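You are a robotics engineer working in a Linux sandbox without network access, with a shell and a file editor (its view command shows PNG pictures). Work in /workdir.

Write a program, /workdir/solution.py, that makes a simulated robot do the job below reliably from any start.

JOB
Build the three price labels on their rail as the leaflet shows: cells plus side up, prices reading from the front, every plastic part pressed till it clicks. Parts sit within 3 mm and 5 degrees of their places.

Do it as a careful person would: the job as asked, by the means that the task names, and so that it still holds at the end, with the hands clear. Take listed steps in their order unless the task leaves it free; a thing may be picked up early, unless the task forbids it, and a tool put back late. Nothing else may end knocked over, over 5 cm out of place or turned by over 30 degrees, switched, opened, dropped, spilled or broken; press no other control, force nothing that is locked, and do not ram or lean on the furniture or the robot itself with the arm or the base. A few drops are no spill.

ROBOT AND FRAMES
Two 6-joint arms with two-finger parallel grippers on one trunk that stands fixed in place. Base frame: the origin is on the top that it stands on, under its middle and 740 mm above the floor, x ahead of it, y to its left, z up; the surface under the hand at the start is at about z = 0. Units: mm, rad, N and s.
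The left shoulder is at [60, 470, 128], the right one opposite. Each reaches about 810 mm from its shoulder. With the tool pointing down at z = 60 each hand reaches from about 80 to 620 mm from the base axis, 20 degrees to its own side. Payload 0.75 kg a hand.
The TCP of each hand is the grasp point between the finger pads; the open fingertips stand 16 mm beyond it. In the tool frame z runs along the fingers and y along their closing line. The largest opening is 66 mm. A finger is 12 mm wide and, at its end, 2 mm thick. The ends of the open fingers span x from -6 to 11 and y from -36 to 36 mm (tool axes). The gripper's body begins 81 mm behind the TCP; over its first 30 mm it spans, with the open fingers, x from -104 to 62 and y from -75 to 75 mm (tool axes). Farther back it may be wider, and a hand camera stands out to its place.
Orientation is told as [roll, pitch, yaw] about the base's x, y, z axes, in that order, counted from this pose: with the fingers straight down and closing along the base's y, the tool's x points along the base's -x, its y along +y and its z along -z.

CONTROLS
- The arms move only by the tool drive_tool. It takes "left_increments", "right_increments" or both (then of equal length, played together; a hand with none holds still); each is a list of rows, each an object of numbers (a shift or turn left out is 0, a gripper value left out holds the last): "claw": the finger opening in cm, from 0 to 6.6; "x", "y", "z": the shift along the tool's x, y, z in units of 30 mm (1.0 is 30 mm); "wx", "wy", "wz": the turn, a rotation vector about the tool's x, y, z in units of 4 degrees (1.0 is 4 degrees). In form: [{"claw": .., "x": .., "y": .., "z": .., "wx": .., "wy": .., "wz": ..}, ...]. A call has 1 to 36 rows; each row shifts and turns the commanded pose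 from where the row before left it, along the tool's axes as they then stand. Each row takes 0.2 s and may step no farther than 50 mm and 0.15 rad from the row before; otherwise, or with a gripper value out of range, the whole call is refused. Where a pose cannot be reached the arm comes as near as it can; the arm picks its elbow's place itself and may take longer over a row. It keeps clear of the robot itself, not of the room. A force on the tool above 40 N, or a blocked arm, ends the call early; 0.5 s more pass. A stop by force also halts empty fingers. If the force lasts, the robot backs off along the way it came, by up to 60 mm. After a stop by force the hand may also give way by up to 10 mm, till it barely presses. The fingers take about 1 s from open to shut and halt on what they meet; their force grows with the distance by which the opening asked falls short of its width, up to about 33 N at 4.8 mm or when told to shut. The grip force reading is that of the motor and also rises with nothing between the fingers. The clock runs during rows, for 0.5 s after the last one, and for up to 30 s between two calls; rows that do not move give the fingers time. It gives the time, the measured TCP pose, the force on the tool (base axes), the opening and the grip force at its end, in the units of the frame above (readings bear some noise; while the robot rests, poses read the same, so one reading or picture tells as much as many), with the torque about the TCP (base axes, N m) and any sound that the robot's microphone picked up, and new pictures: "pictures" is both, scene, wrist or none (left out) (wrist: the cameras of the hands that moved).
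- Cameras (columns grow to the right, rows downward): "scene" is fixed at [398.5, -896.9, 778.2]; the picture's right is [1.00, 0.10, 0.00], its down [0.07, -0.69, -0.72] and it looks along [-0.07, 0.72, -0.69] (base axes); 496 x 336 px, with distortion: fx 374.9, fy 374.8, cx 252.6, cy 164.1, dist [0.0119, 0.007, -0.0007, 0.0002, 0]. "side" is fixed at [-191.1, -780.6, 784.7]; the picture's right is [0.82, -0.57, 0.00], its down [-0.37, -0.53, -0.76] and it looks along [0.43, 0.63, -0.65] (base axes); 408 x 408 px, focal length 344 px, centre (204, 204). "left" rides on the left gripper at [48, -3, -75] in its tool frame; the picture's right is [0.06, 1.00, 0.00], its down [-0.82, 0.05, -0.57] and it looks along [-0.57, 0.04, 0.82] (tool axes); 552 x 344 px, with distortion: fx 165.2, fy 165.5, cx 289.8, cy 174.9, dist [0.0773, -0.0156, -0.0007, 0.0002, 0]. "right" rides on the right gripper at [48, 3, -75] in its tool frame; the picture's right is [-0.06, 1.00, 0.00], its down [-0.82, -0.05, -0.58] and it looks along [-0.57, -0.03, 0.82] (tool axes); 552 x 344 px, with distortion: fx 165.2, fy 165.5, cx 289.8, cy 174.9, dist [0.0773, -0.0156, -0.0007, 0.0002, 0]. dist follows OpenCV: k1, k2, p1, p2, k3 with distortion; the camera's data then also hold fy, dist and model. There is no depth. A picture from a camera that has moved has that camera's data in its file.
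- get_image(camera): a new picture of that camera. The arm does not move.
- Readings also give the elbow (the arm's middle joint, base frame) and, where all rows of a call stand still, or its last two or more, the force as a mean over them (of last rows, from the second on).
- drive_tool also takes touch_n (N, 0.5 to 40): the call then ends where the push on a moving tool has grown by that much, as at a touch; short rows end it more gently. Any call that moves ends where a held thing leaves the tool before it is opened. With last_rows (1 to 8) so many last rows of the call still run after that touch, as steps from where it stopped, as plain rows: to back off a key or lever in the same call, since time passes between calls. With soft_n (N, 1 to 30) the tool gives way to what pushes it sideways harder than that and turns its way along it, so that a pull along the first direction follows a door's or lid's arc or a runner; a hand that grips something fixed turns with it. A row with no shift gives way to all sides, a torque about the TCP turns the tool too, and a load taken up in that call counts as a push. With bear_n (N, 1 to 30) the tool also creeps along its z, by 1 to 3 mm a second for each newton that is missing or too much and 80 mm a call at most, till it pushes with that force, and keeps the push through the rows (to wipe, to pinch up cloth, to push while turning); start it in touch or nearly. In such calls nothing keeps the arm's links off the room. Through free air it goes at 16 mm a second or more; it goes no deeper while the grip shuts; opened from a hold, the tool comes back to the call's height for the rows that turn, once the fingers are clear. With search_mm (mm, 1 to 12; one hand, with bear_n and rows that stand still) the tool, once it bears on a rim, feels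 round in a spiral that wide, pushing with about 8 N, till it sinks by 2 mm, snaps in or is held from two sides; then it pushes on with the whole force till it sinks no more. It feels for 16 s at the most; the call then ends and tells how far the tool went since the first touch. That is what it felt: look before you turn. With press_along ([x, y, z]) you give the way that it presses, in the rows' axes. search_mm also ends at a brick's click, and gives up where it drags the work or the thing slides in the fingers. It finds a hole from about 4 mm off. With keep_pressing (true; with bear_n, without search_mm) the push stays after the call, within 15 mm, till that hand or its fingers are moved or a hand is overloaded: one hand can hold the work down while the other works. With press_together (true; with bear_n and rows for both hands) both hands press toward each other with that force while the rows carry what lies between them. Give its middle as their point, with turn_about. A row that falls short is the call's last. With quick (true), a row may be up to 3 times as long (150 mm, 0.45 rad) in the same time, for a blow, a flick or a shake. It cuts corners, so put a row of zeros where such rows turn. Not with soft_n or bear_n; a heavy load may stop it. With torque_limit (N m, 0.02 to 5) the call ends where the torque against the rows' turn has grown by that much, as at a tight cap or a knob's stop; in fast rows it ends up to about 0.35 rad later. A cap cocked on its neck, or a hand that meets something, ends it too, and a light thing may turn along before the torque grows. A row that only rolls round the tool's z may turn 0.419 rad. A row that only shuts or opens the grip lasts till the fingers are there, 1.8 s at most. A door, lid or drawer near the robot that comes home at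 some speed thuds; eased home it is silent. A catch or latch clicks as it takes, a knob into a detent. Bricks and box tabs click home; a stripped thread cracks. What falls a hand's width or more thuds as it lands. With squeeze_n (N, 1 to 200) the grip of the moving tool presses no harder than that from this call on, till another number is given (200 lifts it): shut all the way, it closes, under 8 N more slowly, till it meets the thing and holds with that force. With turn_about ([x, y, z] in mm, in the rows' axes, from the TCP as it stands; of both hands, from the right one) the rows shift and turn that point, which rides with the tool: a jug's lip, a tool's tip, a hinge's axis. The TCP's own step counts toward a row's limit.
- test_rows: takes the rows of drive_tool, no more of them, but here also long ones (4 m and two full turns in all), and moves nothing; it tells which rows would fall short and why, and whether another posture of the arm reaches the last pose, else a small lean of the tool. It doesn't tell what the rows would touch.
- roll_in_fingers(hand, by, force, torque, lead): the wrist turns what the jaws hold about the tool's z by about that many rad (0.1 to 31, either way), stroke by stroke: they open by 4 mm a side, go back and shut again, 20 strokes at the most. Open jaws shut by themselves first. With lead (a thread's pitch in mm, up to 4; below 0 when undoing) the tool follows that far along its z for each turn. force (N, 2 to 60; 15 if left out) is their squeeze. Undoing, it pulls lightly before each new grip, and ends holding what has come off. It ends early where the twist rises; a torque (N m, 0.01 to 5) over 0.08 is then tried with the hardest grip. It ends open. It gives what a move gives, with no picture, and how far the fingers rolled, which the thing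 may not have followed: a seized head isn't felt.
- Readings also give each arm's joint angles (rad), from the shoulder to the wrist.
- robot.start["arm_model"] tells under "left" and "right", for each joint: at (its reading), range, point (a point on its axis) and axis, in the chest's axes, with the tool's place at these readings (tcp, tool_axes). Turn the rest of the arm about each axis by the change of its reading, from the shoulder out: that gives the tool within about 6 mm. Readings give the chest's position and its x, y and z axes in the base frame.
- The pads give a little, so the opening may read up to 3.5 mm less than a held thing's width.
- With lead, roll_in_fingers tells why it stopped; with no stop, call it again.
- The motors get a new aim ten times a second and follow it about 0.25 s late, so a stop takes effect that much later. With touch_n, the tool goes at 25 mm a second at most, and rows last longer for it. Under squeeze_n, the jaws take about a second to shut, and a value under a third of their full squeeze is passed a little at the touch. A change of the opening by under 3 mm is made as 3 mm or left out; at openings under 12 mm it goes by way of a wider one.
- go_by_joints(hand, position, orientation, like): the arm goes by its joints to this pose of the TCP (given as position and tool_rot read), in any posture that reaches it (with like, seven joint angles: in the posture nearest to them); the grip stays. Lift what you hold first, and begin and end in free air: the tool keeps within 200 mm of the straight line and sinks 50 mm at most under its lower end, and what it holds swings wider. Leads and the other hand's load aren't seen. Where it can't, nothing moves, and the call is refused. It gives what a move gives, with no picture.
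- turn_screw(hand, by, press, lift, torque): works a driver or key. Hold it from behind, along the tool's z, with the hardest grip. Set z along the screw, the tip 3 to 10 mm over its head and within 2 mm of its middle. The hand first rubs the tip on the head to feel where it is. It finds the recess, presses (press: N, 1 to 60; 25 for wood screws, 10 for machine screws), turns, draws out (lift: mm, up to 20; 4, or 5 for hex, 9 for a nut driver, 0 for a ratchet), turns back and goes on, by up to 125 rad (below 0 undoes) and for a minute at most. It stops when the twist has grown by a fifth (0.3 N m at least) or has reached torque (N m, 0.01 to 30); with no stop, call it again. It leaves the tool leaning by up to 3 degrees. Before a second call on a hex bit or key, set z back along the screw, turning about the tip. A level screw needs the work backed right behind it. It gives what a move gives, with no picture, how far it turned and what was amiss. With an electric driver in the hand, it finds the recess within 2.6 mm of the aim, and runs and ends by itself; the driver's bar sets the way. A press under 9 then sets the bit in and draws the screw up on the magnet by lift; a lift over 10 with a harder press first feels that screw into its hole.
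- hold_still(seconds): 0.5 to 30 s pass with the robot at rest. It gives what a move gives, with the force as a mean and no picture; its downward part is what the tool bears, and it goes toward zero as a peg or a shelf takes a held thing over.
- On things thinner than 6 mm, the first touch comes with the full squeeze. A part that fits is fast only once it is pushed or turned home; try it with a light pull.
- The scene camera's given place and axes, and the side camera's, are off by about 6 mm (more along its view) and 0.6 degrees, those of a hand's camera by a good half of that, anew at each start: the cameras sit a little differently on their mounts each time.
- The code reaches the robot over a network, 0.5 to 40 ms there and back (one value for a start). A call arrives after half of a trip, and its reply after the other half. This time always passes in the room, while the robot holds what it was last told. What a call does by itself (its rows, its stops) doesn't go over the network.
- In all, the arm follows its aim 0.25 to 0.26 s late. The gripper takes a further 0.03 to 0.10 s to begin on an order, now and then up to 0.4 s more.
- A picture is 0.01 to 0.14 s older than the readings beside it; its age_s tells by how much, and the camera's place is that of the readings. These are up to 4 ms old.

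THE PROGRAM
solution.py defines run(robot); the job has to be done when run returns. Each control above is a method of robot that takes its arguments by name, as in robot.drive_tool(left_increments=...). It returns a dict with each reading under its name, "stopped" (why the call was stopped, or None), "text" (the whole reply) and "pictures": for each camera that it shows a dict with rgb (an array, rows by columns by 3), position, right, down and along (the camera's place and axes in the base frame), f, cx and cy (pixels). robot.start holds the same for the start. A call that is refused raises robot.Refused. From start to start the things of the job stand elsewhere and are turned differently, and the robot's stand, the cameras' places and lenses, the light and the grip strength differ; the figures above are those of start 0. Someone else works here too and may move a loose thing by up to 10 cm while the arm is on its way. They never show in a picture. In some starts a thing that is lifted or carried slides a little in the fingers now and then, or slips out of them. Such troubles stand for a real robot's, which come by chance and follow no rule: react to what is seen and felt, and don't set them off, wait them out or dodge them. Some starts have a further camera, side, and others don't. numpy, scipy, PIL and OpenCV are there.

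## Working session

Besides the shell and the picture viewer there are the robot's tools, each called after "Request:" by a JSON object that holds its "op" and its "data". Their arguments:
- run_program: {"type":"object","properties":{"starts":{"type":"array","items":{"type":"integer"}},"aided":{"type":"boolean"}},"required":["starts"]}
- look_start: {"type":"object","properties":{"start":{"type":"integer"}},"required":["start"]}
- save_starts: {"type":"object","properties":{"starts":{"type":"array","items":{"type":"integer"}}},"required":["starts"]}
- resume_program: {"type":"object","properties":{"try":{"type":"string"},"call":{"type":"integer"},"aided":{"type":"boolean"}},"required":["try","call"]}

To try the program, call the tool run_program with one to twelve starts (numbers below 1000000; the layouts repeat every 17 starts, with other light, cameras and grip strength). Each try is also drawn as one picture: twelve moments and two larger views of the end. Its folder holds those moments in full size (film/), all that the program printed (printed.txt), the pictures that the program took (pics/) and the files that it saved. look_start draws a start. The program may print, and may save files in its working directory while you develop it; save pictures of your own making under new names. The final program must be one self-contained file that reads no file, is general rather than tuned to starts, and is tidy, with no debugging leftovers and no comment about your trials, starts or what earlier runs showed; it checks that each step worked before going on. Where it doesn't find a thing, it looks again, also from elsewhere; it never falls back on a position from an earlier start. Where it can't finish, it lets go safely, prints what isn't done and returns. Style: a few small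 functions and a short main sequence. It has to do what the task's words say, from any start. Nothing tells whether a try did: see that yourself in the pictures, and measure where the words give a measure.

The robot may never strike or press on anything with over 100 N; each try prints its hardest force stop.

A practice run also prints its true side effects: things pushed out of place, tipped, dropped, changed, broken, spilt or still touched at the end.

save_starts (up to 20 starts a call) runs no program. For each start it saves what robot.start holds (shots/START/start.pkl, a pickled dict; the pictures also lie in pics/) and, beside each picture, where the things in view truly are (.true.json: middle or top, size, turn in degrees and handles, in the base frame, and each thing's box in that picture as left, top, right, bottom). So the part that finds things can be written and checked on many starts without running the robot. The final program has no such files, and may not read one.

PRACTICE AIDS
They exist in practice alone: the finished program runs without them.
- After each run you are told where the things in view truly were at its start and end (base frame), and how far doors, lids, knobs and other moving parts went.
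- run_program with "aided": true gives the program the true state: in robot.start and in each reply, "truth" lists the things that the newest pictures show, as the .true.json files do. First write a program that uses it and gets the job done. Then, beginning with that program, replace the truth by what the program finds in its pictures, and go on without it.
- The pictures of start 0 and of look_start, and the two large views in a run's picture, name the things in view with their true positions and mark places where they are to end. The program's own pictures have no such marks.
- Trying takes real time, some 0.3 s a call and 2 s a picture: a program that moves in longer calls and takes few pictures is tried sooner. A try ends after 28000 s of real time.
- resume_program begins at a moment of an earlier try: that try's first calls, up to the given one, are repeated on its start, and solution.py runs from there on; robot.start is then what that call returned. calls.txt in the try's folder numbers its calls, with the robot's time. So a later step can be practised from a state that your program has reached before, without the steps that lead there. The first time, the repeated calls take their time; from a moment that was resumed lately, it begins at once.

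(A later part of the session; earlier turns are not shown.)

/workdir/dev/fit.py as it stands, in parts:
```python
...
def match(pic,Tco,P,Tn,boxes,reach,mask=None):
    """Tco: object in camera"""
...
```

```bash
cd /workdir
python - <<'E'
import re,collections
for s in (36,29,0,1,4,20):
    print('==',s); cur=None; why=[]
    for l in open(f'runs/040_start{s}/out.txt'):
        if l.startswith('DROP'): cur=re.sub(r'\s+',' ',l.strip()[5:]).replace('.0','')
        elif l.startswith('RESULT'):
            c=collections.Counter(why)
            if cur or 'False' in l: print(' ',cur or '(no drop) '+l.split()[1],'->',l.split()[-3],dict(c))
            cur=None; why=[]
        elif re.match(r'[a-z ]+: ',l) and 'purpose' not in l and 'no more' not in l:
            w=l.split(': ',1)[1]; why.append('left' if 'left the tool' in w else 'force' if 'force' in w else w.strip().replace('it is ','').replace('it ','')[:16])
E
```

```text
== 36
  orange back 18 [-19. 23. 58.] None -> False {'not as was last ': 3, 'was not found': 1, 'force': 1}
== 29
  blue back 24 [-6. 44. 58.] ([160, -62, 15], 166) -> False {'not as was last ': 1, 'was not found': 1}
== 0
  blue back 20 [-73. 122. 58.] ([253, 25, 24], 19) -> True {'not as was last ': 1}
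  orange back 25 [ -7. -80. 57.] ([300, -184, 28], 45) -> True {'not as was last ': 4, 'not held well': 1}
  cell 29 [ 1. 119. 56.] ([335, 12, 33], 168) -> False {'not as was last ': 1, 'does not go in': 10}
  cell 23 [-8. 99. 62.] ([334, 9, 33], 170) -> True {'not as was last ': 1}
  cell 24 [-15. -17. 60.] ([330, -94, 31], 0) -> True {'not as was last ': 1, 'there is no room': 1}
  cell 20 [ -35. -100. 59.] ([261, -208, 3], 0) -> True {'not as was last ': 1}
  (no drop) cell -> False {'not as was last ': 3}
  blue display 25 [17. 43. 55.] ([373, -71, 20], 43) -> True {'not as was last ': 1}
  pink display 24 [-15. -47. 58.] ([263, -152, 16], 166) -> False {'not as was last ': 1, 'was not found': 2}
== 1
  cell 22 [-28. 122. 60.] ([243, 59, 3], 0) -> True {'not as was last ': 1}
  cell 26 [-3. 83. 60.] ([337, 12, 35], 165) -> True {'not as was last ': 1, 'does not go in': 4, 'left': 1}
  cell 15 [-67. -12. 60.] ([261, -74, 3], 180) -> True {'not as was last ': 1}
  cell 25 [-15. -33. 59.] ([278, -75, 8], 180) -> True {'not as was last ': 1}
  (no drop) cell -> False {'not as was last ': 5}
  (no drop) cell -> False {}
  orange display 21 [ 10. -160. 57.] ([361, -246, 16], 28) -> True {'not as was last ': 1}
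  end cap 19 [ -27. -156. 55.] ([168, -204, 9], 0) -> False {'not as was last ': 1, 'was not found': 2}
== 4
  pink back 19 [-101. 82. 56.] ([224, 117, 18], 11) -> True {'the fingers do n': 1, 'not as was last ': 1, 'there is no room': 2, 'left': 1}
  orange back 18 [-21. 37. 56.] ([285, 95, 24], 45) -> False {'not as was last ': 3, 'something is in ': 8}
== 20
  pink back 13 [ 4. 149. 57.] ([319, 97, 24], 47) -> True {'not as was last ': 1}
  orange back 19 [-30. -0. 58.] ([231, -54, 22], 38) -> True {'not as was last ': 1}
  cell 16 [-51. 99. 59.] ([202, 39, 3], 180) -> True {'not as was last ': 1}
  cell 23 [-18. 70. 64.] ([271, 20, 33], 168) -> True {'not as was last ': 1, 'does not go in': 8}
  cell 24 [-14. 1. 60.] ([212, -100, 3], 180) -> False {'not as was last ': 1, 'does not go in': 10}
  (no drop) cell -> False {'does not go in': 12}
  cell 26 [ -9. -82. 60.] ([212, -150, 3], 180) -> False {'not as was last ': 1, 'was not found': 2}
  (no drop) cell -> False {}
  (no drop) blue -> False {'does not go in': 11}
  (no drop) pink -> False {'does not go in': 12}
  orange display 15 [ 59. -256. 58.] ([342, -310, 6], 0) -> True {}
  end cap 24 [-11. 212. 54.] ([277, 153, 9], 0) -> True {'not as was last ': 2, 'does not go in': 1}
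  (no drop) end -> False {'was not found': 1, 'not as was last ': 1}
```

```bash
cd /workdir && python - <<'E'
import re,glob,collections
tot=collections.Counter(); starts=set()
for f in sorted(glob.glob('runs/0[34]*_start*/out.txt')):
    run=f.split('/')[1]; kind=None; ev=[]; n=0
    for l in open(f):
        m=re.match(r'  plan (\w+ ?\w*) (left|right)',l)
        if m: kind=m.group(1).split()[-1]; first=True
        if l.startswith('  down'): n+=1; tot[kind]+=1; first=True
        m=re.match(r'\s+#(\d+) hold \w \d \[([^\]]*)\]',l)
        if m:
            g=[float(x) for x in m.group(2).split()]
            if max(map(abs,g[:3]))>2.4 or max(map(abs,g[3:]))>5: ev.append(f'{kind}@{n}{"*" if first else ""}:{[round(x) for x in g]}'.replace(' ',''))
            first=False
        if re.match(r'[a-z ]+: .*left the tool',l): ev.append(f'{kind}@{n}:OUT')
        if re.match(r'[a-z ]+: it is not held',l): ev.append(f'{kind}@{n}:notheld')
    starts.add(run.split('start')[1])
    if ev and not run.startswith('040'): print(run,n,ev[:7])
print(tot,len(starts))
E
```

```text
030_start20 0 ['display@0*:[0,-9,2,0,0,0]', 'display@0*:[0,-9,0,1,0,0]']
030_start22 0 ['back@0:[0,0,-6,0,0,0]', 'cell@0*:[0,1,0,-5,0,0]', 'cap@0:[0,4,0,11,0,0]']
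030_start23 0 ['display@0*:[0,-8,1,1,0,0]']
030_start24 0 ['back@0*:[0,0,-3,0,0,0]']
030_start26 0 ['cell@0*:[0,-1,0,-10,0,0]']
030_start27 0 ['cell@0:OUT', 'cell@0*:[0,9,-1,4,0,0]', 'cell@0:notheld', 'cell@0:OUT', 'cell@0:[0,2,1,-7,0,0]', 'cell@0:OUT']
030_start28 0 ['cell@0:[0,0,0,6,0,0]', 'display@0:[0,0,-5,0,0,0]']
030_start29 0 ['cell@0:[0,17,0,-7,0,0]', 'cell@0:[0,11,0,-14,0,0]', 'cell@0*:[0,-9,-1,-17,0,0]', 'cell@0:notheld', 'cell@0:notheld', 'cell@0:notheld']
030_start30 0 ['cell@0*:[0,3,0,-2,0,0]']
033_start24 17 ['back@1:[0,0,-4,0,0,0]', 'cell@7:[0,4,0,-2,0,0]']
033_start25 20 ['cell@7:notheld', 'cell@8:[0,0,0,-7,0,0]', 'cell@8:[0,0,-1,-6,0,0]', 'cell@8:[0,0,-1,-5,0,0]', 'cell@18:notheld', 'cell@19:[0,-1,0,-7,0,0]']
033_start27 19 ['back@3:[0,2,0,0,0,0]', 'back@4:[0,-1,-7,4,0,0]']
033_start29 19 ['display@14*:[0,-3,-2,6,0,0]', 'cap@19*:[0,0,-4,0,0,0]']
033_start32 19 ['cell@9:notheld', 'cell@15:notheld', 'cell@17:[0,-1,0,5,0,0]', 'cell@18:OUT', 'cell@19:notheld']
033_start33 15 ['back@3*:[0,1,-3,0,0,0]', 'back@3:notheld', 'cap@14*:[0,3,-2,-1,0,0]', 'cap@15:[0,1,-4,0,0,0]']
033_start35 20 ['cell@13:notheld']
033_start36 23 ['cell@14:notheld', 'cell@15:notheld', 'cell@16*:[0,1,0,6,0,0]', 'cell@18:[0,3,0,-3,0,0]', 'cell@19:notheld', 'cell@20:notheld', 'cell@23*:[0,3,0,1,0,0]']
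035_start41 16 ['back@4:[0,0,-6,-1,0,0]', 'cap@16:[0,0,-4,-1,0,0]']
035_start44 14 ['cap@14:[0,-1,-6,0,0,0]', 'cap@14:[0,0,-6,0,0,0]']
035_start46 18 ['cell@9:[0,-1,0,5,0,0]', 'cap@18:[0,-1,-6,0,0,0]']
035_start52 12 ['back@1:[0,0,-7,2,0,0]', 'display@12:OUT']
035_start53 21 ['cap@20:notheld']
035_start54 15 ['back@2:[0,0,-4,2,0,0]', 'back@4:[0,0,-6,1,0,0]']
038_start24 16 ['display@12:[0,0,-3,-1,0,0]', 'display@14:[0,0,-5,0,0,0]']
038_start27 14 ['cap@14*:[0,-1,-4,-1,0,0]']
038_start36 2 ['back@1:[0,0,-4,1,0,0]']
038_start46 17 ['cap@17:[0,-1,-6,0,0,0]']
038_start53 16 ['cell@4:OUT']
Counter({'cell': 261, 'back': 121, 'display': 100, 'cap': 46}) 28
```

```bash
cd /workdir && sed -n '/^DROP/,$p' runs/040_start36/out.txt | grep -v "stops so far: 1, the hardest at 40 N$" | cut -c1-200 | head -24; echo; sed -n '/^DROP orange/,$p' runs/040_start4/out.txt | cut -c1-170 | head -24; grep -n "plan pink back" runs/040_start36/out.txt
```

```text
DROP orange back 18 [-19.  23.  58.] None
orange back: dropped on purpose
  plan orange back right [3.14 0.  ] [0. 0.] seat 0.7
  untracked [ 0.59 -0.22 -0.05  0.24  0.04 -0.64] 0.39 False
  #302 sight r 0 0.39/119 w65.9  rail [ 0.06  0.02  0.26 -0.34 -0.14  0.02] 0.93/799
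orange back: it is not as it was last seen
SURVEY {'blue display': [[88.0, -188.0, 1.0]], 'pink display': [[-44.0, -347.0, -2.0]], 'orange display': [[187.0, -307.0, 1.0]], 'end cap': [[98.0, 56.0, 1.0], [100.0, -65.0, 0.0]], 'cell': [[-100.0,
CHECKPOINT survey2 364
orange back: it was not found
SURVEY {'orange back': [[123.0, -267.0, 33.0], [154.0, -251.0, 29.0], [-48.0, -621.0, 42.0]], 'blue display': [[89.0, -187.0, -1.0]], 'pink display': [[-44.0, -347.0, -0.0]], 'orange display': [[188.0
CHECKPOINT survey3 426
  plan orange back right [ 0.   -0.15] [0. 0.] seat 0.9
  untracked [ 1.46 -1.54 -1.58 45.01 -1.14 -1.72] 0.33 False
  #434 sight r 0 0.33/92 w65.9  norail 0.95/71
orange back: it is not as it was last seen
  plan orange back right [3.14 0.15] [0. 0.] seat 1.2
  untracked [-2.87 -0.19  0.76 37.34 14.04  3.3 ] 0.2 False
  #442 sight r 0 0.20/58 w65.9  rail [ 0.69  0.77  0.77 -0.08 -0.32 -0.03] 0.80/886
orange back: it is not as it was last seen
  plan orange back right [0.   0.15] [0. 0.] seat 15.6
   #450 drive_tool stops so far: 1, the hardest at 40 N | stopped in row 3 (right hand): the force on the tool passed its limit at 40 N (the readings are from after the stop); the commanded pose is no
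orange back: stopped in row 3 (right hand): the force on the tool passed its limit at 40 N (the readings are from after the stop); the commanded pose is now the measured one
orange back: no more surveys
orange back: no more surveys

DROP orange back 18 [-21.  37.  56.] ([285.0, 95.0, 24.0], 45)
orange back: dropped on purpose
  plan orange back left [0. 0.] [28.  0.] [-200.    0.] 9.7
  untracked [ 1.29 -0.55  0.04 -0.09 -0.    1.27] 0.26 False
  #347 sight l 0 0.26/62 w65.9  rail [-0.08  0.25  0.09  0.    0.39 -0.04] 0.78/666
orange back: it is not as it was last seen
SURVEY {'orange back': [[-37.0, 53.0, 12.0]], 'blue display': [[117.0, -111.0, 0.0]], 'pink display': [[-101.0, -283.0, -1.0]], 'orange display': [[9.0, -299.0, 0.0]], 'e
CHECKPOINT survey2 406
  plan orange back right [ 3.14 -0.3 ] [0. 0.] seat 2.4
  untracked [  0.23   2.26   5.7    0.06 -43.06  -0.85] 0.42 True
  #414 sight r 1 [-2.11 -1.29  4.03 -1.08  1.88 -0.5 ] 0.42/125 w65.9  rail [ 1.48 -0.62 -0.32 -0.16  0.02  0.12] 0.69/477
  untracked [ -2.92  -0.11  -3.65   0.85 -45.15  -0.46] 0.39 True
  #416 sight r 1 [-0.02  0.15  0.12 -0.17 -0.19  0.04] 0.39/127 w65.9  norail 0.58/426
orange back: something is in the way
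  plan orange back right [0.   0.15] [0. 0.] seat 2.7
  untracked [  1.63   1.87   1.63   0.16 -44.69   2.63] 0.35 True
  #438 sight r 1 [-1.1  -2.44 -0.97 -1.54  1.25  1.66] 0.35/101 w65.9  rail [-0.21  0.5  -0.02  0.07 -0.16 -0.1 ] 0.74/755
  untracked [ -0.64  -0.19  -1.58  -0.41 -46.02   2.25] 0.39 True
  #440 sight r 1 [-0.19  0.28  0.11  0.44 -0.35 -0.2 ] 0.39/118 w65.9  rail [ 0.08  0.18  0.17  0.01 -0.14  0.05] 0.69/677
orange back: something is in the way
  plan orange back right [ 3.14 -0.15] [0. 0.] seat 2.4
  untracked [ -2.68  -0.49  -3.76  -0.38 -45.86   2.14] 0.39 False
  #462 sight r 1 [ 0.15 -0.27  0.29  0.12 -0.34 -0.88] 0.39/123 w65.9  rail [ 0.59 -0.55 -0.05  0.01 -0.09  0.08] 0.69/508
  untracked [ -3.17   0.32  -3.61   1.7  -45.    -1.09] 0.35 True
17:  plan pink back left [3.14 0.  ] [28.  0.] [-80. 250.] 14.6
22:  plan pink back right [ 0.  -0.3] [0. 0.] seat 3.1
```

View /workdir/runs/040_start36/film.png

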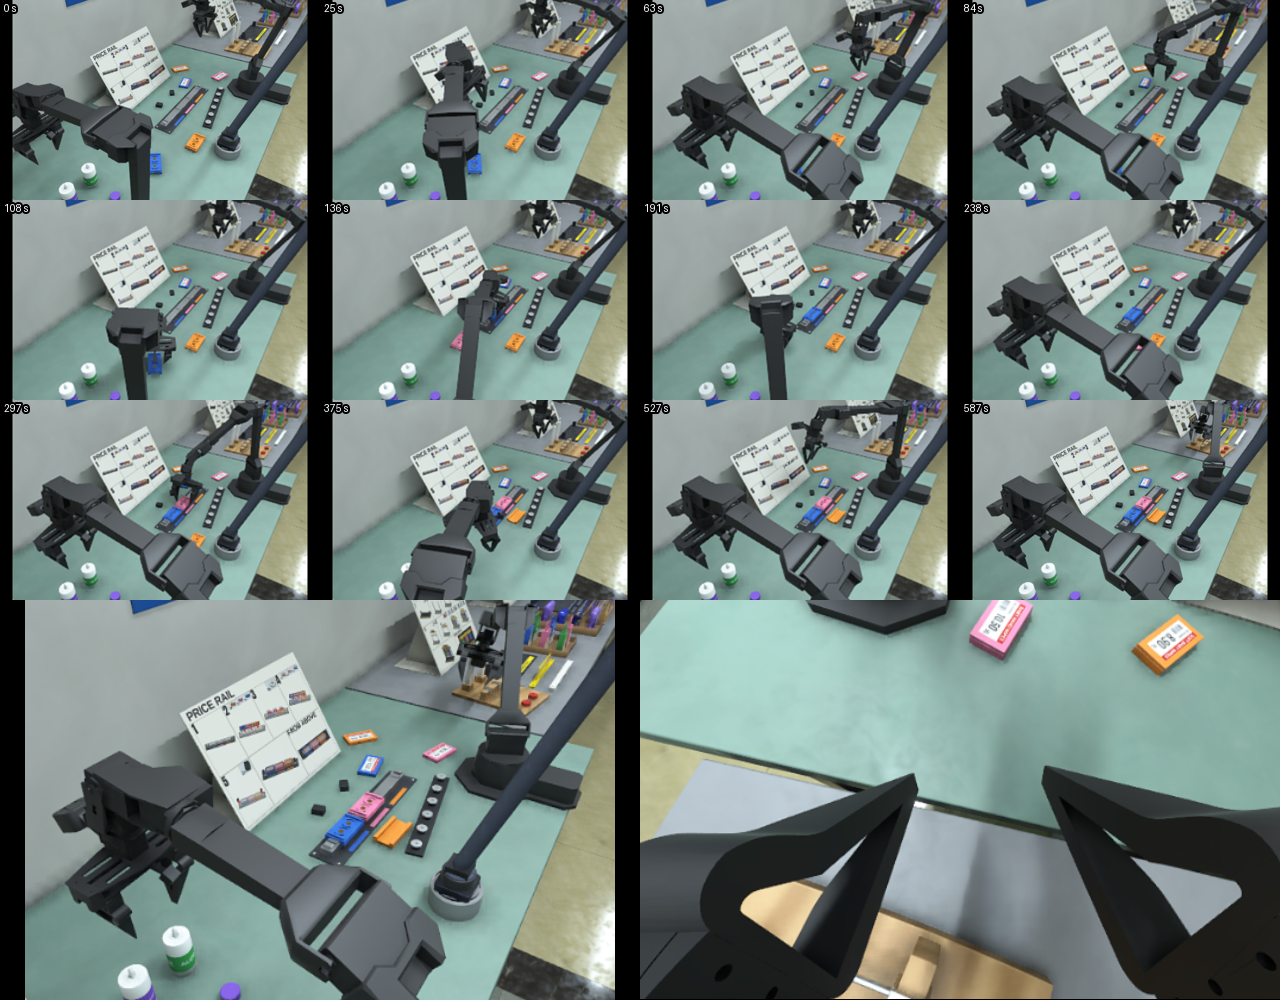

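```bash
cd /workdir && wc -l dev/src/*.py && cat dev/build.sh
```

```text
  135 dev/src/a_geo.py
  232 dev/src/b_see.py
  275 dev/src/c_hand.py
  223 dev/src/d_bench.py
  257 dev/src/e_job.py
 1122 total
cd /workdir/dev; cat src/a_geo.py src/b_see.py src/c_hand.py src/d_bench.py src/e_job.py > core.py; grep -v '# dbg$' core.py > final.py; echo "from rec import trace, fmt, checkpoint, truth" >> core.py
```

```bash
cd /workdir && cat dev/src/a_geo.py dev/src/b_see.py
```

```text
"""Builds three price labels on their rail, with two arms and their hand cameras.

Places are 4x4 poses in the rail's frame (mm): x across the rail and away from the robot, y along
it to the left, z up from the table. A part's frame is the same, with its origin under its middle.
The tool's frame has its origin between the fingertips.
"""
from collections import namedtuple
from contextlib import suppress
from itertools import product

import cv2
import numpy as np
from numpy.linalg import inv, norm
from scipy import ndimage
from scipy.optimize import least_squares
from scipy.spatial.transform import Rotation


# ---------------------------------------------------------------- poses

def pose(p=(0, 0, 0), r=(0, 0, 0)):
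    """The pose with position p and rotation vector r; both may be stacks."""
    p, r = np.broadcast_arrays(np.array(p, float), np.array(r, float))
    T = np.zeros(p.shape[:-1] + (4, 4))
    T[..., :3, :3] = Rotation.from_rotvec(r.reshape(-1, 3).copy()).as_matrix().reshape(p.shape + (3,))
    T[..., :3, 3], T[..., 3, 3] = p, 1
    return T


def flat(x=0, y=0, z=0, yaw=0):
    return pose((x, y, z), (0, 0, yaw))


def above(T, height):
    return flat(z=height) @ T


def level(T):
    return flat(*T[:3, 3], np.arctan2(T[1, 0], T[0, 0]))


def frame(axes, p=(0, 0, 0)):
    return pose(p, Rotation.from_matrix(np.transpose(axes)).as_rotvec())


def gap(A, B):
    """The shift and the turn from A to B, in A's axes."""
    D = inv(A) @ B
    turn = Rotation.from_matrix(D[..., :3, :3].reshape(-1, 3, 3)).as_rotvec()
    return np.concatenate([D[..., :3, 3], turn.reshape(D.shape[:-2] + (3,))], -1)


def apply(T, points):
    return points @ np.swapaxes(T[..., :3, :3], -1, -2) + T[..., None, :3, 3]


def apart(A, B):
    return norm(A[..., :2, 3] - B[..., :2, 3], axis=-1)


def lattice(*axes):
    return np.stack(np.meshgrid(*axes, indexing='ij'), -1).reshape(-1, len(axes)).astype(float)


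# ---------------------------------------------------------------- shapes

Shape = namedtuple('Shape', 'points tangents boxes')
Kind = namedtuple('Kind', 'name colour shape size grip yaws turns skews')


def box(width, length, low, high, x=0, y=0):
    return np.array([[x - width / 2, y - length / 2, low], [x + width / 2, y + length / 2, high]])


def line(a, b, step=3):
    a, b = np.array(a, float), np.array(b, float)
    n = max(2, int(norm(b - a) / step))
    return np.linspace(a, b, n + 2)[1:-1], np.tile((b - a) / norm(b - a), (n, 1))


def arc(radius, z, y=0, middle=0, span=2 * np.pi, n=16):
    a = middle + span * ((np.arange(n) + 0.5) / n - 0.5)
    return (np.c_[radius * np.cos(a), y + radius * np.sin(a), np.full(n, z)],
            np.c_[-np.sin(a), np.cos(a), np.zeros(n)])


def outline(b, step=3):
    corners = np.unique(lattice(*b.T), axis=0)
    return [line(p, q, step) for p, q in product(corners, corners) if (p <= q).all() and (p < q).sum() == 1]


def shape(boxes, marks=(), step=3):
    """The edges of a solid made of boxes, and those of the marks on it."""
    edges = list(marks)
    for P, T in (edge for b in boxes for edge in outline(b, step)):
        around = [P + 0.05 * d for d in lattice(*[[0] if t else [-1, 1] for t in T[0]])]
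        filled = sum(np.any([((b[0] < Q) & (Q < b[1])).all(1) for b in boxes], 0) for Q in around)
        edges.append((P[filled % 2 == 1], T[filled % 2 == 1]))
    return Shape(*map(np.vstack, zip(*edges)), list(boxes))


def ring(kind, margin, z):
    """Points round a part."""
    return np.vstack([P for P, _ in outline(box(*np.add(kind.size[:2], 2 * margin), z, z), 5)])


def assembly(parts):
    """One shape from several that are shifted but not turned."""
    return Shape(np.vstack([part.points + T[:3, 3] for T, part in parts]),
                 np.vstack([part.tangents for _, part in parts]),
                 [b + T[:3, 3] for T, part in parts for b in part.boxes])


SLOTS = {'blue': 100, 'pink': 0, 'orange': -100}
STRIP_X, BAR_TOP, POST_Y = -36.3, 21.2, 169.1
WELL_Y, BACK_CHANNEL, BACK_FLOOR, BACK_SEAT = 16.5, 6.5, 12.4, 12.9
RAIL = shape([box(79.5, 389.3, 0, 4.4, -5), box(29.5, 360, 4.4, BAR_TOP)]
             + [box(22.4, 7.9, BAR_TOP, 24.9, 0, y) for y in (-150, -50, 50, 150)]
             + [box(18.7, 10.9, BAR_TOP, 28.8, 0, y) for y in (-POST_Y, POST_Y)],
             [e for y in SLOTS.values() for e in outline(box(11, 80, 4.4, 4.4, STRIP_X, y), 4)], 4)
BACK = shape([box(49.5, 89.8, BACK_CHANNEL, BACK_FLOOR)]
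             + [box(9, 89.8, 0, BACK_CHANNEL, x) for x in (-20.25, 20.25)]
             + [box(42.7, 5.8, BACK_FLOOR, 17.7, 0, y) for y in (-38.4, 38.4)],
             [arc(5.9, BACK_FLOOR + 0.3, y) for y in (-WELL_Y, WELL_Y)]
             + [arc(r, 16.1, y, a, 1.3, 7) for r, y, a in product((13.6, 15.6), (-WELL_Y, WELL_Y), (-1.57, 1.57))])
DISPLAY = shape([box(49.4, 89.7, 0, 10.5)], outline(box(34.1, 72, 11, 11, 0.3)) + [line((9, -34, 11), (9, 34, 11))])
CAP = shape([box(29.6, 21, 0, 17)], step=2)
CELL = Shape(*arc(11.82, 5, n=48), [box(16, 16, 0, 5)])

SKEWS = [flat(0, shift, 0, twist) for shift, twist in product((0, -28, 28), (0, -0.3, 0.3))]
BACKS = {c: Kind(c + ' back', c, BACK, (50, 90, BACK_FLOOR), 3, [0], [0, np.pi], SKEWS) for c in SLOTS}
DISPLAYS = {c: Kind(c + ' display', c, DISPLAY, (50, 90, 11), 3, [0, np.pi], [0], SKEWS) for c in SLOTS}
END_CAP = Kind('end cap', 'black', CAP, (30, 22, 17), 6, np.arange(6) * np.pi / 6, [0, np.pi], SKEWS[:3])
COIN_CELL = Kind('cell', 'white', CELL, (24, 24, 5), 1.1, [0], [0], [flat(yaw=i * np.pi / 8) for i in range(-3, 5)])
KINDS = [*BACKS.values(), *DISPLAYS.values(), END_CAP, COIN_CELL]


# ---------------------------------------------------------------- seeing

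Fit = namedtuple('Fit', 'pose share count snug info')
GREY = 0.14 + 0.08j
HUES = {'blue': (0.25, 90, 155), 'pink': (0.15, 10, 60), 'red': (0.2, -30, 10), 'orange': (0.25, -85, -35)}


def finger(opening, side):
    """The inner corners of a fingertip, and the edges that run back from them."""
    y = opening / 2 - 0.1
    return np.array([[12.9, y + 19.7, -40], [5, y + 2, 0], [5, y, 0], [-5, y, 0], [-19.4, y + 4, -40]]) * (1, side, 1)


def pixel_rays(pic):
    K = np.array([[pic['f'], 0, pic['cx']], [0, pic['fy'], pic['cy']], [0, 0, 1]])
    h, w = pic['rgb'].shape[:2]
    xy = cv2.undistortPointsIter(lattice(range(h), range(w))[:, None, ::-1].copy(), K, np.array(pic['dist']),
                                 None, None, (3, 20, 1e-3))
    return np.dstack([xy.reshape(h, w, 2), np.ones((h, w))]).astype(np.float32)


class View:
    """A picture of a hand's camera, sorted by colour, and the place that it was taken from."""

    def __init__(self, hand, pic):
        self.hand, self.pic, self.q, self.opening = hand, pic, hand.q, hand.opening
        self.rgb = pic['rgb'].astype(np.float32)
        self.interpret()

    def interpret(self):
        self.place = self.hand.tool(self.q) @ self.hand.mount
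        self.clear = cv2.erode(np.uint8(~self.fingers()), np.ones((5, 5), np.uint8)) > 0
        rgb = cv2.GaussianBlur(self.rgb, (0, 0), 0.6) + 8
        r, g, b = rgb[:150:3, ::3][self.clear[:150:3, ::3]].T
        green = (g > 70) & (r < 0.93 * g) & (r > 0.7 * g) & (b < 1.05 * g)
        if green.sum() > 100:
            self.hand.table = np.median(np.c_[r / g, g / g, b / g][green], 0) * np.median(g[green])
        tone = np.log(rgb / self.hand.table)
        tint = tone[..., 0] - tone[..., 1] + 1j * (tone[..., 2] - tone[..., 1])
        light, vivid, hue = tone.max(2), abs(tint - GREY), np.angle(tint - GREY, deg=True)
        masks = {name: (light > -0.7) & (vivid > least) & (low < hue) & (hue < high)
                 for name, (least, low, high) in HUES.items()}
        masks.update(black=(light < -0.7) | (light < -0.1) & (vivid < 0.075), white=(light > 0.12) & (vivid < 0.13),
                     table=(abs(light) < 0.7) & (abs(tint + 0.02) < 0.1))
        masks['things'] = np.any([masks[name] for name in ('black', *HUES)], 0)
        self.masks = {name: mask & self.clear for name, mask in masks.items()}

    def fingers(self):
        eye, rays = self.hand.mount[:3, 3], self.hand.rays @ np.float32(self.hand.mount[:3, :3].T)
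        covered = False
        for side in (-1, 1):
            back, outer, near, far, rear = finger(self.opening, side)
            knuckle = np.array([[20, side * 50, -60], [20, 0, -60]])
            edges = (back, outer), knuckle, (near, far), (far, rear)
            within = [rays @ np.float32(np.cross(a - eye, b - eye)) * side < 0 for a, b in edges]
            covered = covered | (within[0] | within[1]) & within[2] & within[3]
        return covered

    def project(self, T, points):
        P = apply(inv(self.place) @ T, points)
        x, y = np.moveaxis(P[..., :2] / np.maximum(P[..., 2:], 1e-3), -1, 0)
        k1, k2, p1, p2, k3 = self.pic['dist']
        r2 = np.minimum(x * x + y * y, 4.5)
        gain = 1 + r2 * (k1 + r2 * (k2 + r2 * k3))
        u, v = x * gain + 2 * p1 * x * y + p2 * (r2 + 2 * x * x), y * gain + p1 * (r2 + 2 * y * y) + 2 * p2 * x * y
        return np.stack([self.pic['f'] * u + self.pic['cx'], self.pic['fy'] * v + self.pic['cy']], -1)

    def shows(self, mask, T, points):
        """Which of the points fall on the mask."""
        u, v = np.moveaxis(self.project(T, points), -1, 0)
        inside = (u > 2) & (v > 2) & (u < mask.shape[1] - 3) & (v < mask.shape[0] - 3)
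        inside[inside] = mask[np.int32(v[inside] + 0.5), np.int32(u[inside] + 0.5)]
        return inside

    def share(self, colour, T, points):
        """The share of the points in sight that have this colour."""
        coloured, seen = (self.shows(mask, T, points).sum(-1) for mask in (self.masks[colour], self.clear))
        return coloured / np.maximum(1, seen)

    def blobs(self, colour, z):
        """The patches of a colour as rectangles at height z: pose, width and length."""
        for contour in cv2.findContours(np.uint8(self.masks[colour]), cv2.RETR_LIST, cv2.CHAIN_APPROX_NONE)[0]:
            rays = self.hand.rays[contour[:, 0, 1], contour[:, 0, 0]] @ self.place[:3, :3].T
            if len(rays) > 14 and rays[:, 2].max() < -0.1 and cv2.contourArea(contour, True) < 0:
                xy = self.place[:2, 3] + rays[:, :2] * (z - self.place[2, 3]) / rays[:, 2:]
                centre, size, angle = cv2.minAreaRect(np.float32(xy))
                yield flat(*centre, 0, np.radians(angle + 90 * (size[0] > size[1]))), min(size), max(size)

    def in_sight(self, T, points, solids):
        seen = self.shows(self.clear, T, points)
        for place, solid in solids:
            P, eye = apply(inv(place) @ T, points), (inv(place) @ self.place)[:3, 3]
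            for low, high in solid.boxes:
                t = np.sort([(low + 0.05 - P) / (eye - P + 1e-9), (high - 0.05 - P) / (eye - P + 1e-9)], 0)
                seen &= np.maximum(t[0].max(1), 0) > t[1].min(1)
        return seen

    def edges(self, at, normal, reach):
        """Offset and strength of the picture's best edge within reach of each pixel, along its normal."""
        s = np.arange(-reach - 1, reach + 1.01, 0.5)
        profile = 0
        for side in (-1, 0, 1):
            uv = np.float32((at + side * normal[:, ::-1] * (-1, 1))[:, None] + s[:, None] * normal[:, None])
            profile = profile + cv2.remap(self.rgb, uv, None, cv2.INTER_CUBIC, borderMode=cv2.BORDER_REPLICATE) / 3
        step, fine = (norm(p[:, 2:] - p[:, :-2], axis=2) for p in (profile, np.maximum(profile, 0) ** 1.7))
        s, mid, rows = s[1:-1], step[:, 1:-1], np.arange(len(at))
        peak = (mid >= step[:, :-2]) & (mid > step[:, 2:]) & (mid > 4)
        i = 1 + (peak * np.sqrt(mid) * np.exp(-(s[1:-1] / reach) ** 2)).argmax(1)
        strength = step[rows, i] * peak.any(1)
        i = np.clip(i - 1 + np.argmax([fine[rows, i + k] for k in (-1, 0, 1)], 0), 1, len(s) - 2)
        a, b, c = (fine[rows, i + k] for k in (-1, 0, 1))
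        return s[i] + np.clip((a - c) / 4 / np.minimum(a - 2 * b + c, -1e-6), -0.5, 0.5), strength

    def fit(self, model, guess, doubt, reaches=(5, 3, 2, 2), solids=(), start=None):
        """Moves a shape onto the picture's edges; doubt tells how far off the guess may be, axis by axis."""
        T, prior = guess if start is None else start, 1 / np.square(doubt)
        for reach in reaches:
            at = self.project(T, model.points)
            along = self.project(T, model.points + model.tangents * 0.1) - at
            use = self.in_sight(T, model.points, [(T, model), *solids]) & (norm(along, axis=1) > 0.015)
            if use.sum() < 10:
                return Fit(guess, 0, 0, 0, np.zeros((6, 6)))
            P, normal = model.points[use], along[use, ::-1] * (-1, 1) / norm(along[use], axis=1)[:, None]
            offset, strength = self.edges(at[use], normal, reach)
            slope = np.transpose([((self.project(T, P + d / 100) - at[use]) * normal).sum(1) * 100 for d in np.eye(3)])
            J, miss = np.c_[slope, np.cross(P, slope)], -offset
            for _ in range(3):
                weight = np.minimum(strength / 20, 1) / (1 + (miss / max(0.3, reach / 5)) ** 2)
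                info = J.T @ (J * weight[:, None])
                change = np.linalg.solve(info + np.diag(prior), J.T @ (weight * offset) - prior * gap(guess, T))
                miss = J @ change - offset
            T = T @ pose(change[:3], change[3:])
        good = (abs(miss) < 0.8) & (strength > 0)
        return Fit(T, good.mean(), good.sum(), np.mean(good / (1 + (miss / 0.3) ** 2)), info)

    def best_fit(self, model, guess, doubt, tries=6, reaches=(8, 5, 3, 2, 2), solids=()):
        jolts = np.random.default_rng(0).normal(0, 0.7, (tries, 6)) * doubt * (np.arange(tries) > 0)[:, None]
        return max((self.fit(model, guess, doubt, reaches, solids, guess @ pose(j[:3], j[3:])) for j in jolts),
                   key=lambda f: f.count * f.share)

    def track(self, model, guesses, doubt):
        """The snuggest fit from several guesses; those farther from the first count less."""
        fits = [self.best_fit(model, guess, doubt, 3, (6, 4, 3, 2, 1.5)) for guess in guesses]
        return max(fits, key=lambda fit: fit.snug - norm(gap(guesses[0], fit.pose) * (2, 2, 1, 50, 50, 50)) / 300)

    def rails(self):
        """The rail, roughly, from its three colour strips."""
        strips = [[T[:2, 3] for T, width, length in self.blobs(c, 4) if 4 < width < 20 and 55 < length < 105]
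                  for c in SLOTS]
        for left, middle, right in product(*strips):
            d = left - right
            if 160 < norm(d) < 240 and norm((left + right) / 2 - middle) < 12:
                yield flat(*middle, 0, np.arctan2(-d[0], d[1])) @ flat(-STRIP_X)

    def shows_plus(self, T):
        """Whether a cell's face has a dark mark with four like arms, or, from afar, nothing but a dark middle."""
        grey = self.rgb.mean(2) + 1
        middle, arms, rim = (ndimage.map_coordinates(grey, self.project(T, arc(r, 5, n=48)[0]).T[::-1], order=1, cval=1)
                             for r in (1, 4.5, 8.5))
        face = np.median(rim)
        two, four = abs(np.fft.fft(arms / face / 48)[[2, 4]])
        return middle.mean() < 0.88 * face and two < 0.022 + four / 4 and (four > 0.06 or rim.min() > 0.8 * face)

    def likeness(self, kind, T):
        """By how much a plastic part, in one pose or many, passes each test of its colours."""
        def share(colour, xs, ys):
            return self.share(colour, T, lattice(xs, ys, kind.size[2:]))

        if kind.shape is CAP:
            return [share('black', (-10, 0, 10), (-7, 0, 7)) - 0.7]
        along = range(-32, 33, 4)
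        rim = share(kind.colour, (-21, 21), along) - 0.6
        if kind.shape is BACK:
            return [rim, share(kind.colour, (-12, 12), (-33, 0, 33)) - 0.6]
        return [rim, 0.2 - share(kind.colour, (-12, -6, 0), along),
                share('red', (12, 15), along) - share('red', (-12, -15), along) - 0.15]

    def looks_like(self, kind, T):
        return self.shows_plus(T) if kind.shape is CELL else min(self.likeness(kind, T)) > 0

    def stands_alone(self, kind, T):
        """Whether a fitted part is mostly in sight, with other colours round it."""
        around = ring(kind, 7, 0)
        around = around[self.in_sight(T, around, [(T, kind.shape)])]
        return (self.shows(self.clear, T, kind.shape.points).mean() > 0.75
                and self.share(kind.colour, T, around) < 0.25
                and (kind.shape is not CAP or self.share('table', T, around) > 0.5))

    def find(self, kind, heights=(0,), tilt=0.005):
        """The parts of a kind that lie in this picture, at one of these heights."""
        width, length, height = kind.size
        for blob in zip(*[self.blobs(kind.colour, z + height * 0.7) for z in heights]):
            fits = []
            for z, (T, across, along) in zip(heights, blob):
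                if 0.75 * width < across + 5 < width + 35 and 0.6 * length < along < length + 30:
                    far = norm(T[:3, 3] - self.place[:3, 3])
                    doubt, reach = (4, 4, 2, tilt, tilt, 0.15), 2 + 600 / far
                    T = flat(*T[:2, 3]) if kind.shape is CELL else T
                    fits += [self.fit(kind.shape, T @ flat(0, 0, z, yaw), doubt, (reach, reach, 3, 2, 1.5))
                             for yaw in kind.yaws]
            fits.sort(key=lambda fit: -fit.snug)
            yield from [fit for fit in fits if fit.snug > 0.8 * fits[0].snug and fit.share > 0.55
                        and self.looks_like(kind, fit.pose) and self.stands_alone(kind, fit.pose)][:1]

    def breed(self, kind, rays):
        """Poses for a back or a display along some rays: random ones at first, then ever more like the picture."""
        rng = np.random.default_rng(0)
        rays, z = rng.choice(rays, 3000), rng.uniform(0, 35, (3000, 1))
        T = pose(self.place[:3, 3] + rays * (z + 11 - self.place[2, 3]) / rays[:, 2:] - (0, 0, 11),
                 rng.uniform(-np.pi, np.pi, (3000, 1)) * (0, 0, 1))
        inner, outer, top = ring(kind, -3, 11), ring(kind, 6, 6), kind.shape.points[kind.shape.points[:, 2] > 10][::2]
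        lines = cv2.dilate(cv2.Canny(self.pic['rgb'], 40, 80), np.ones((3, 3), np.uint8)) > 0
        for spread in np.geomspace(1, 0.15, 12):
            jolt = rng.normal(0, spread, (len(T), 6)) * (10, 10, 6, 0.25, 0.2, 0.2)
            T = T @ pose(jolt[:, :3], jolt[:, 3:])
            score = (sum(self.likeness(kind, T)) + self.shows(self.masks[kind.colour], T, inner).mean(-1)
                     - self.share(kind.colour, T, outer) + 1.5 * self.shows(lines, T, top).mean(-1)
                     - 9 * ((T[:, 2, 2] < 0.6) | (T[:, 2, 3] > 45) | (apply(T, inner)[..., 2].min(-1) < 0)))
            T = np.repeat(T[np.argsort(-score)[:150]], 10, 0)
            yield from T[:30:10]

    def search(self, kind):
        """A back or a display that leans or lies on the rail, from the largest patches of its colour."""
        rays = self.hand.rays @ self.place[:3, :3].T
        patches = ndimage.label(self.masks[kind.colour] & (rays[..., 2] < -0.3))[0]
        sizes = np.bincount(patches.ravel())[1:]
        fits = [self.fit(kind.shape, guess, (5, 5, 5, 0.2, 0.2, 0.1), (6, 4, 3, 2, 1.5))
                for i in np.argsort(-sizes)[:3] if sizes[i] > 80 for guess in self.breed(kind, rays[patches == i + 1])]
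        fits = [fit for fit in fits if fit.share > 0.76 and fit.count > 100 and self.looks_like(kind, fit.pose)]
        return sorted(fits, key=lambda fit: -fit.snug * fit.count)[:1]
```

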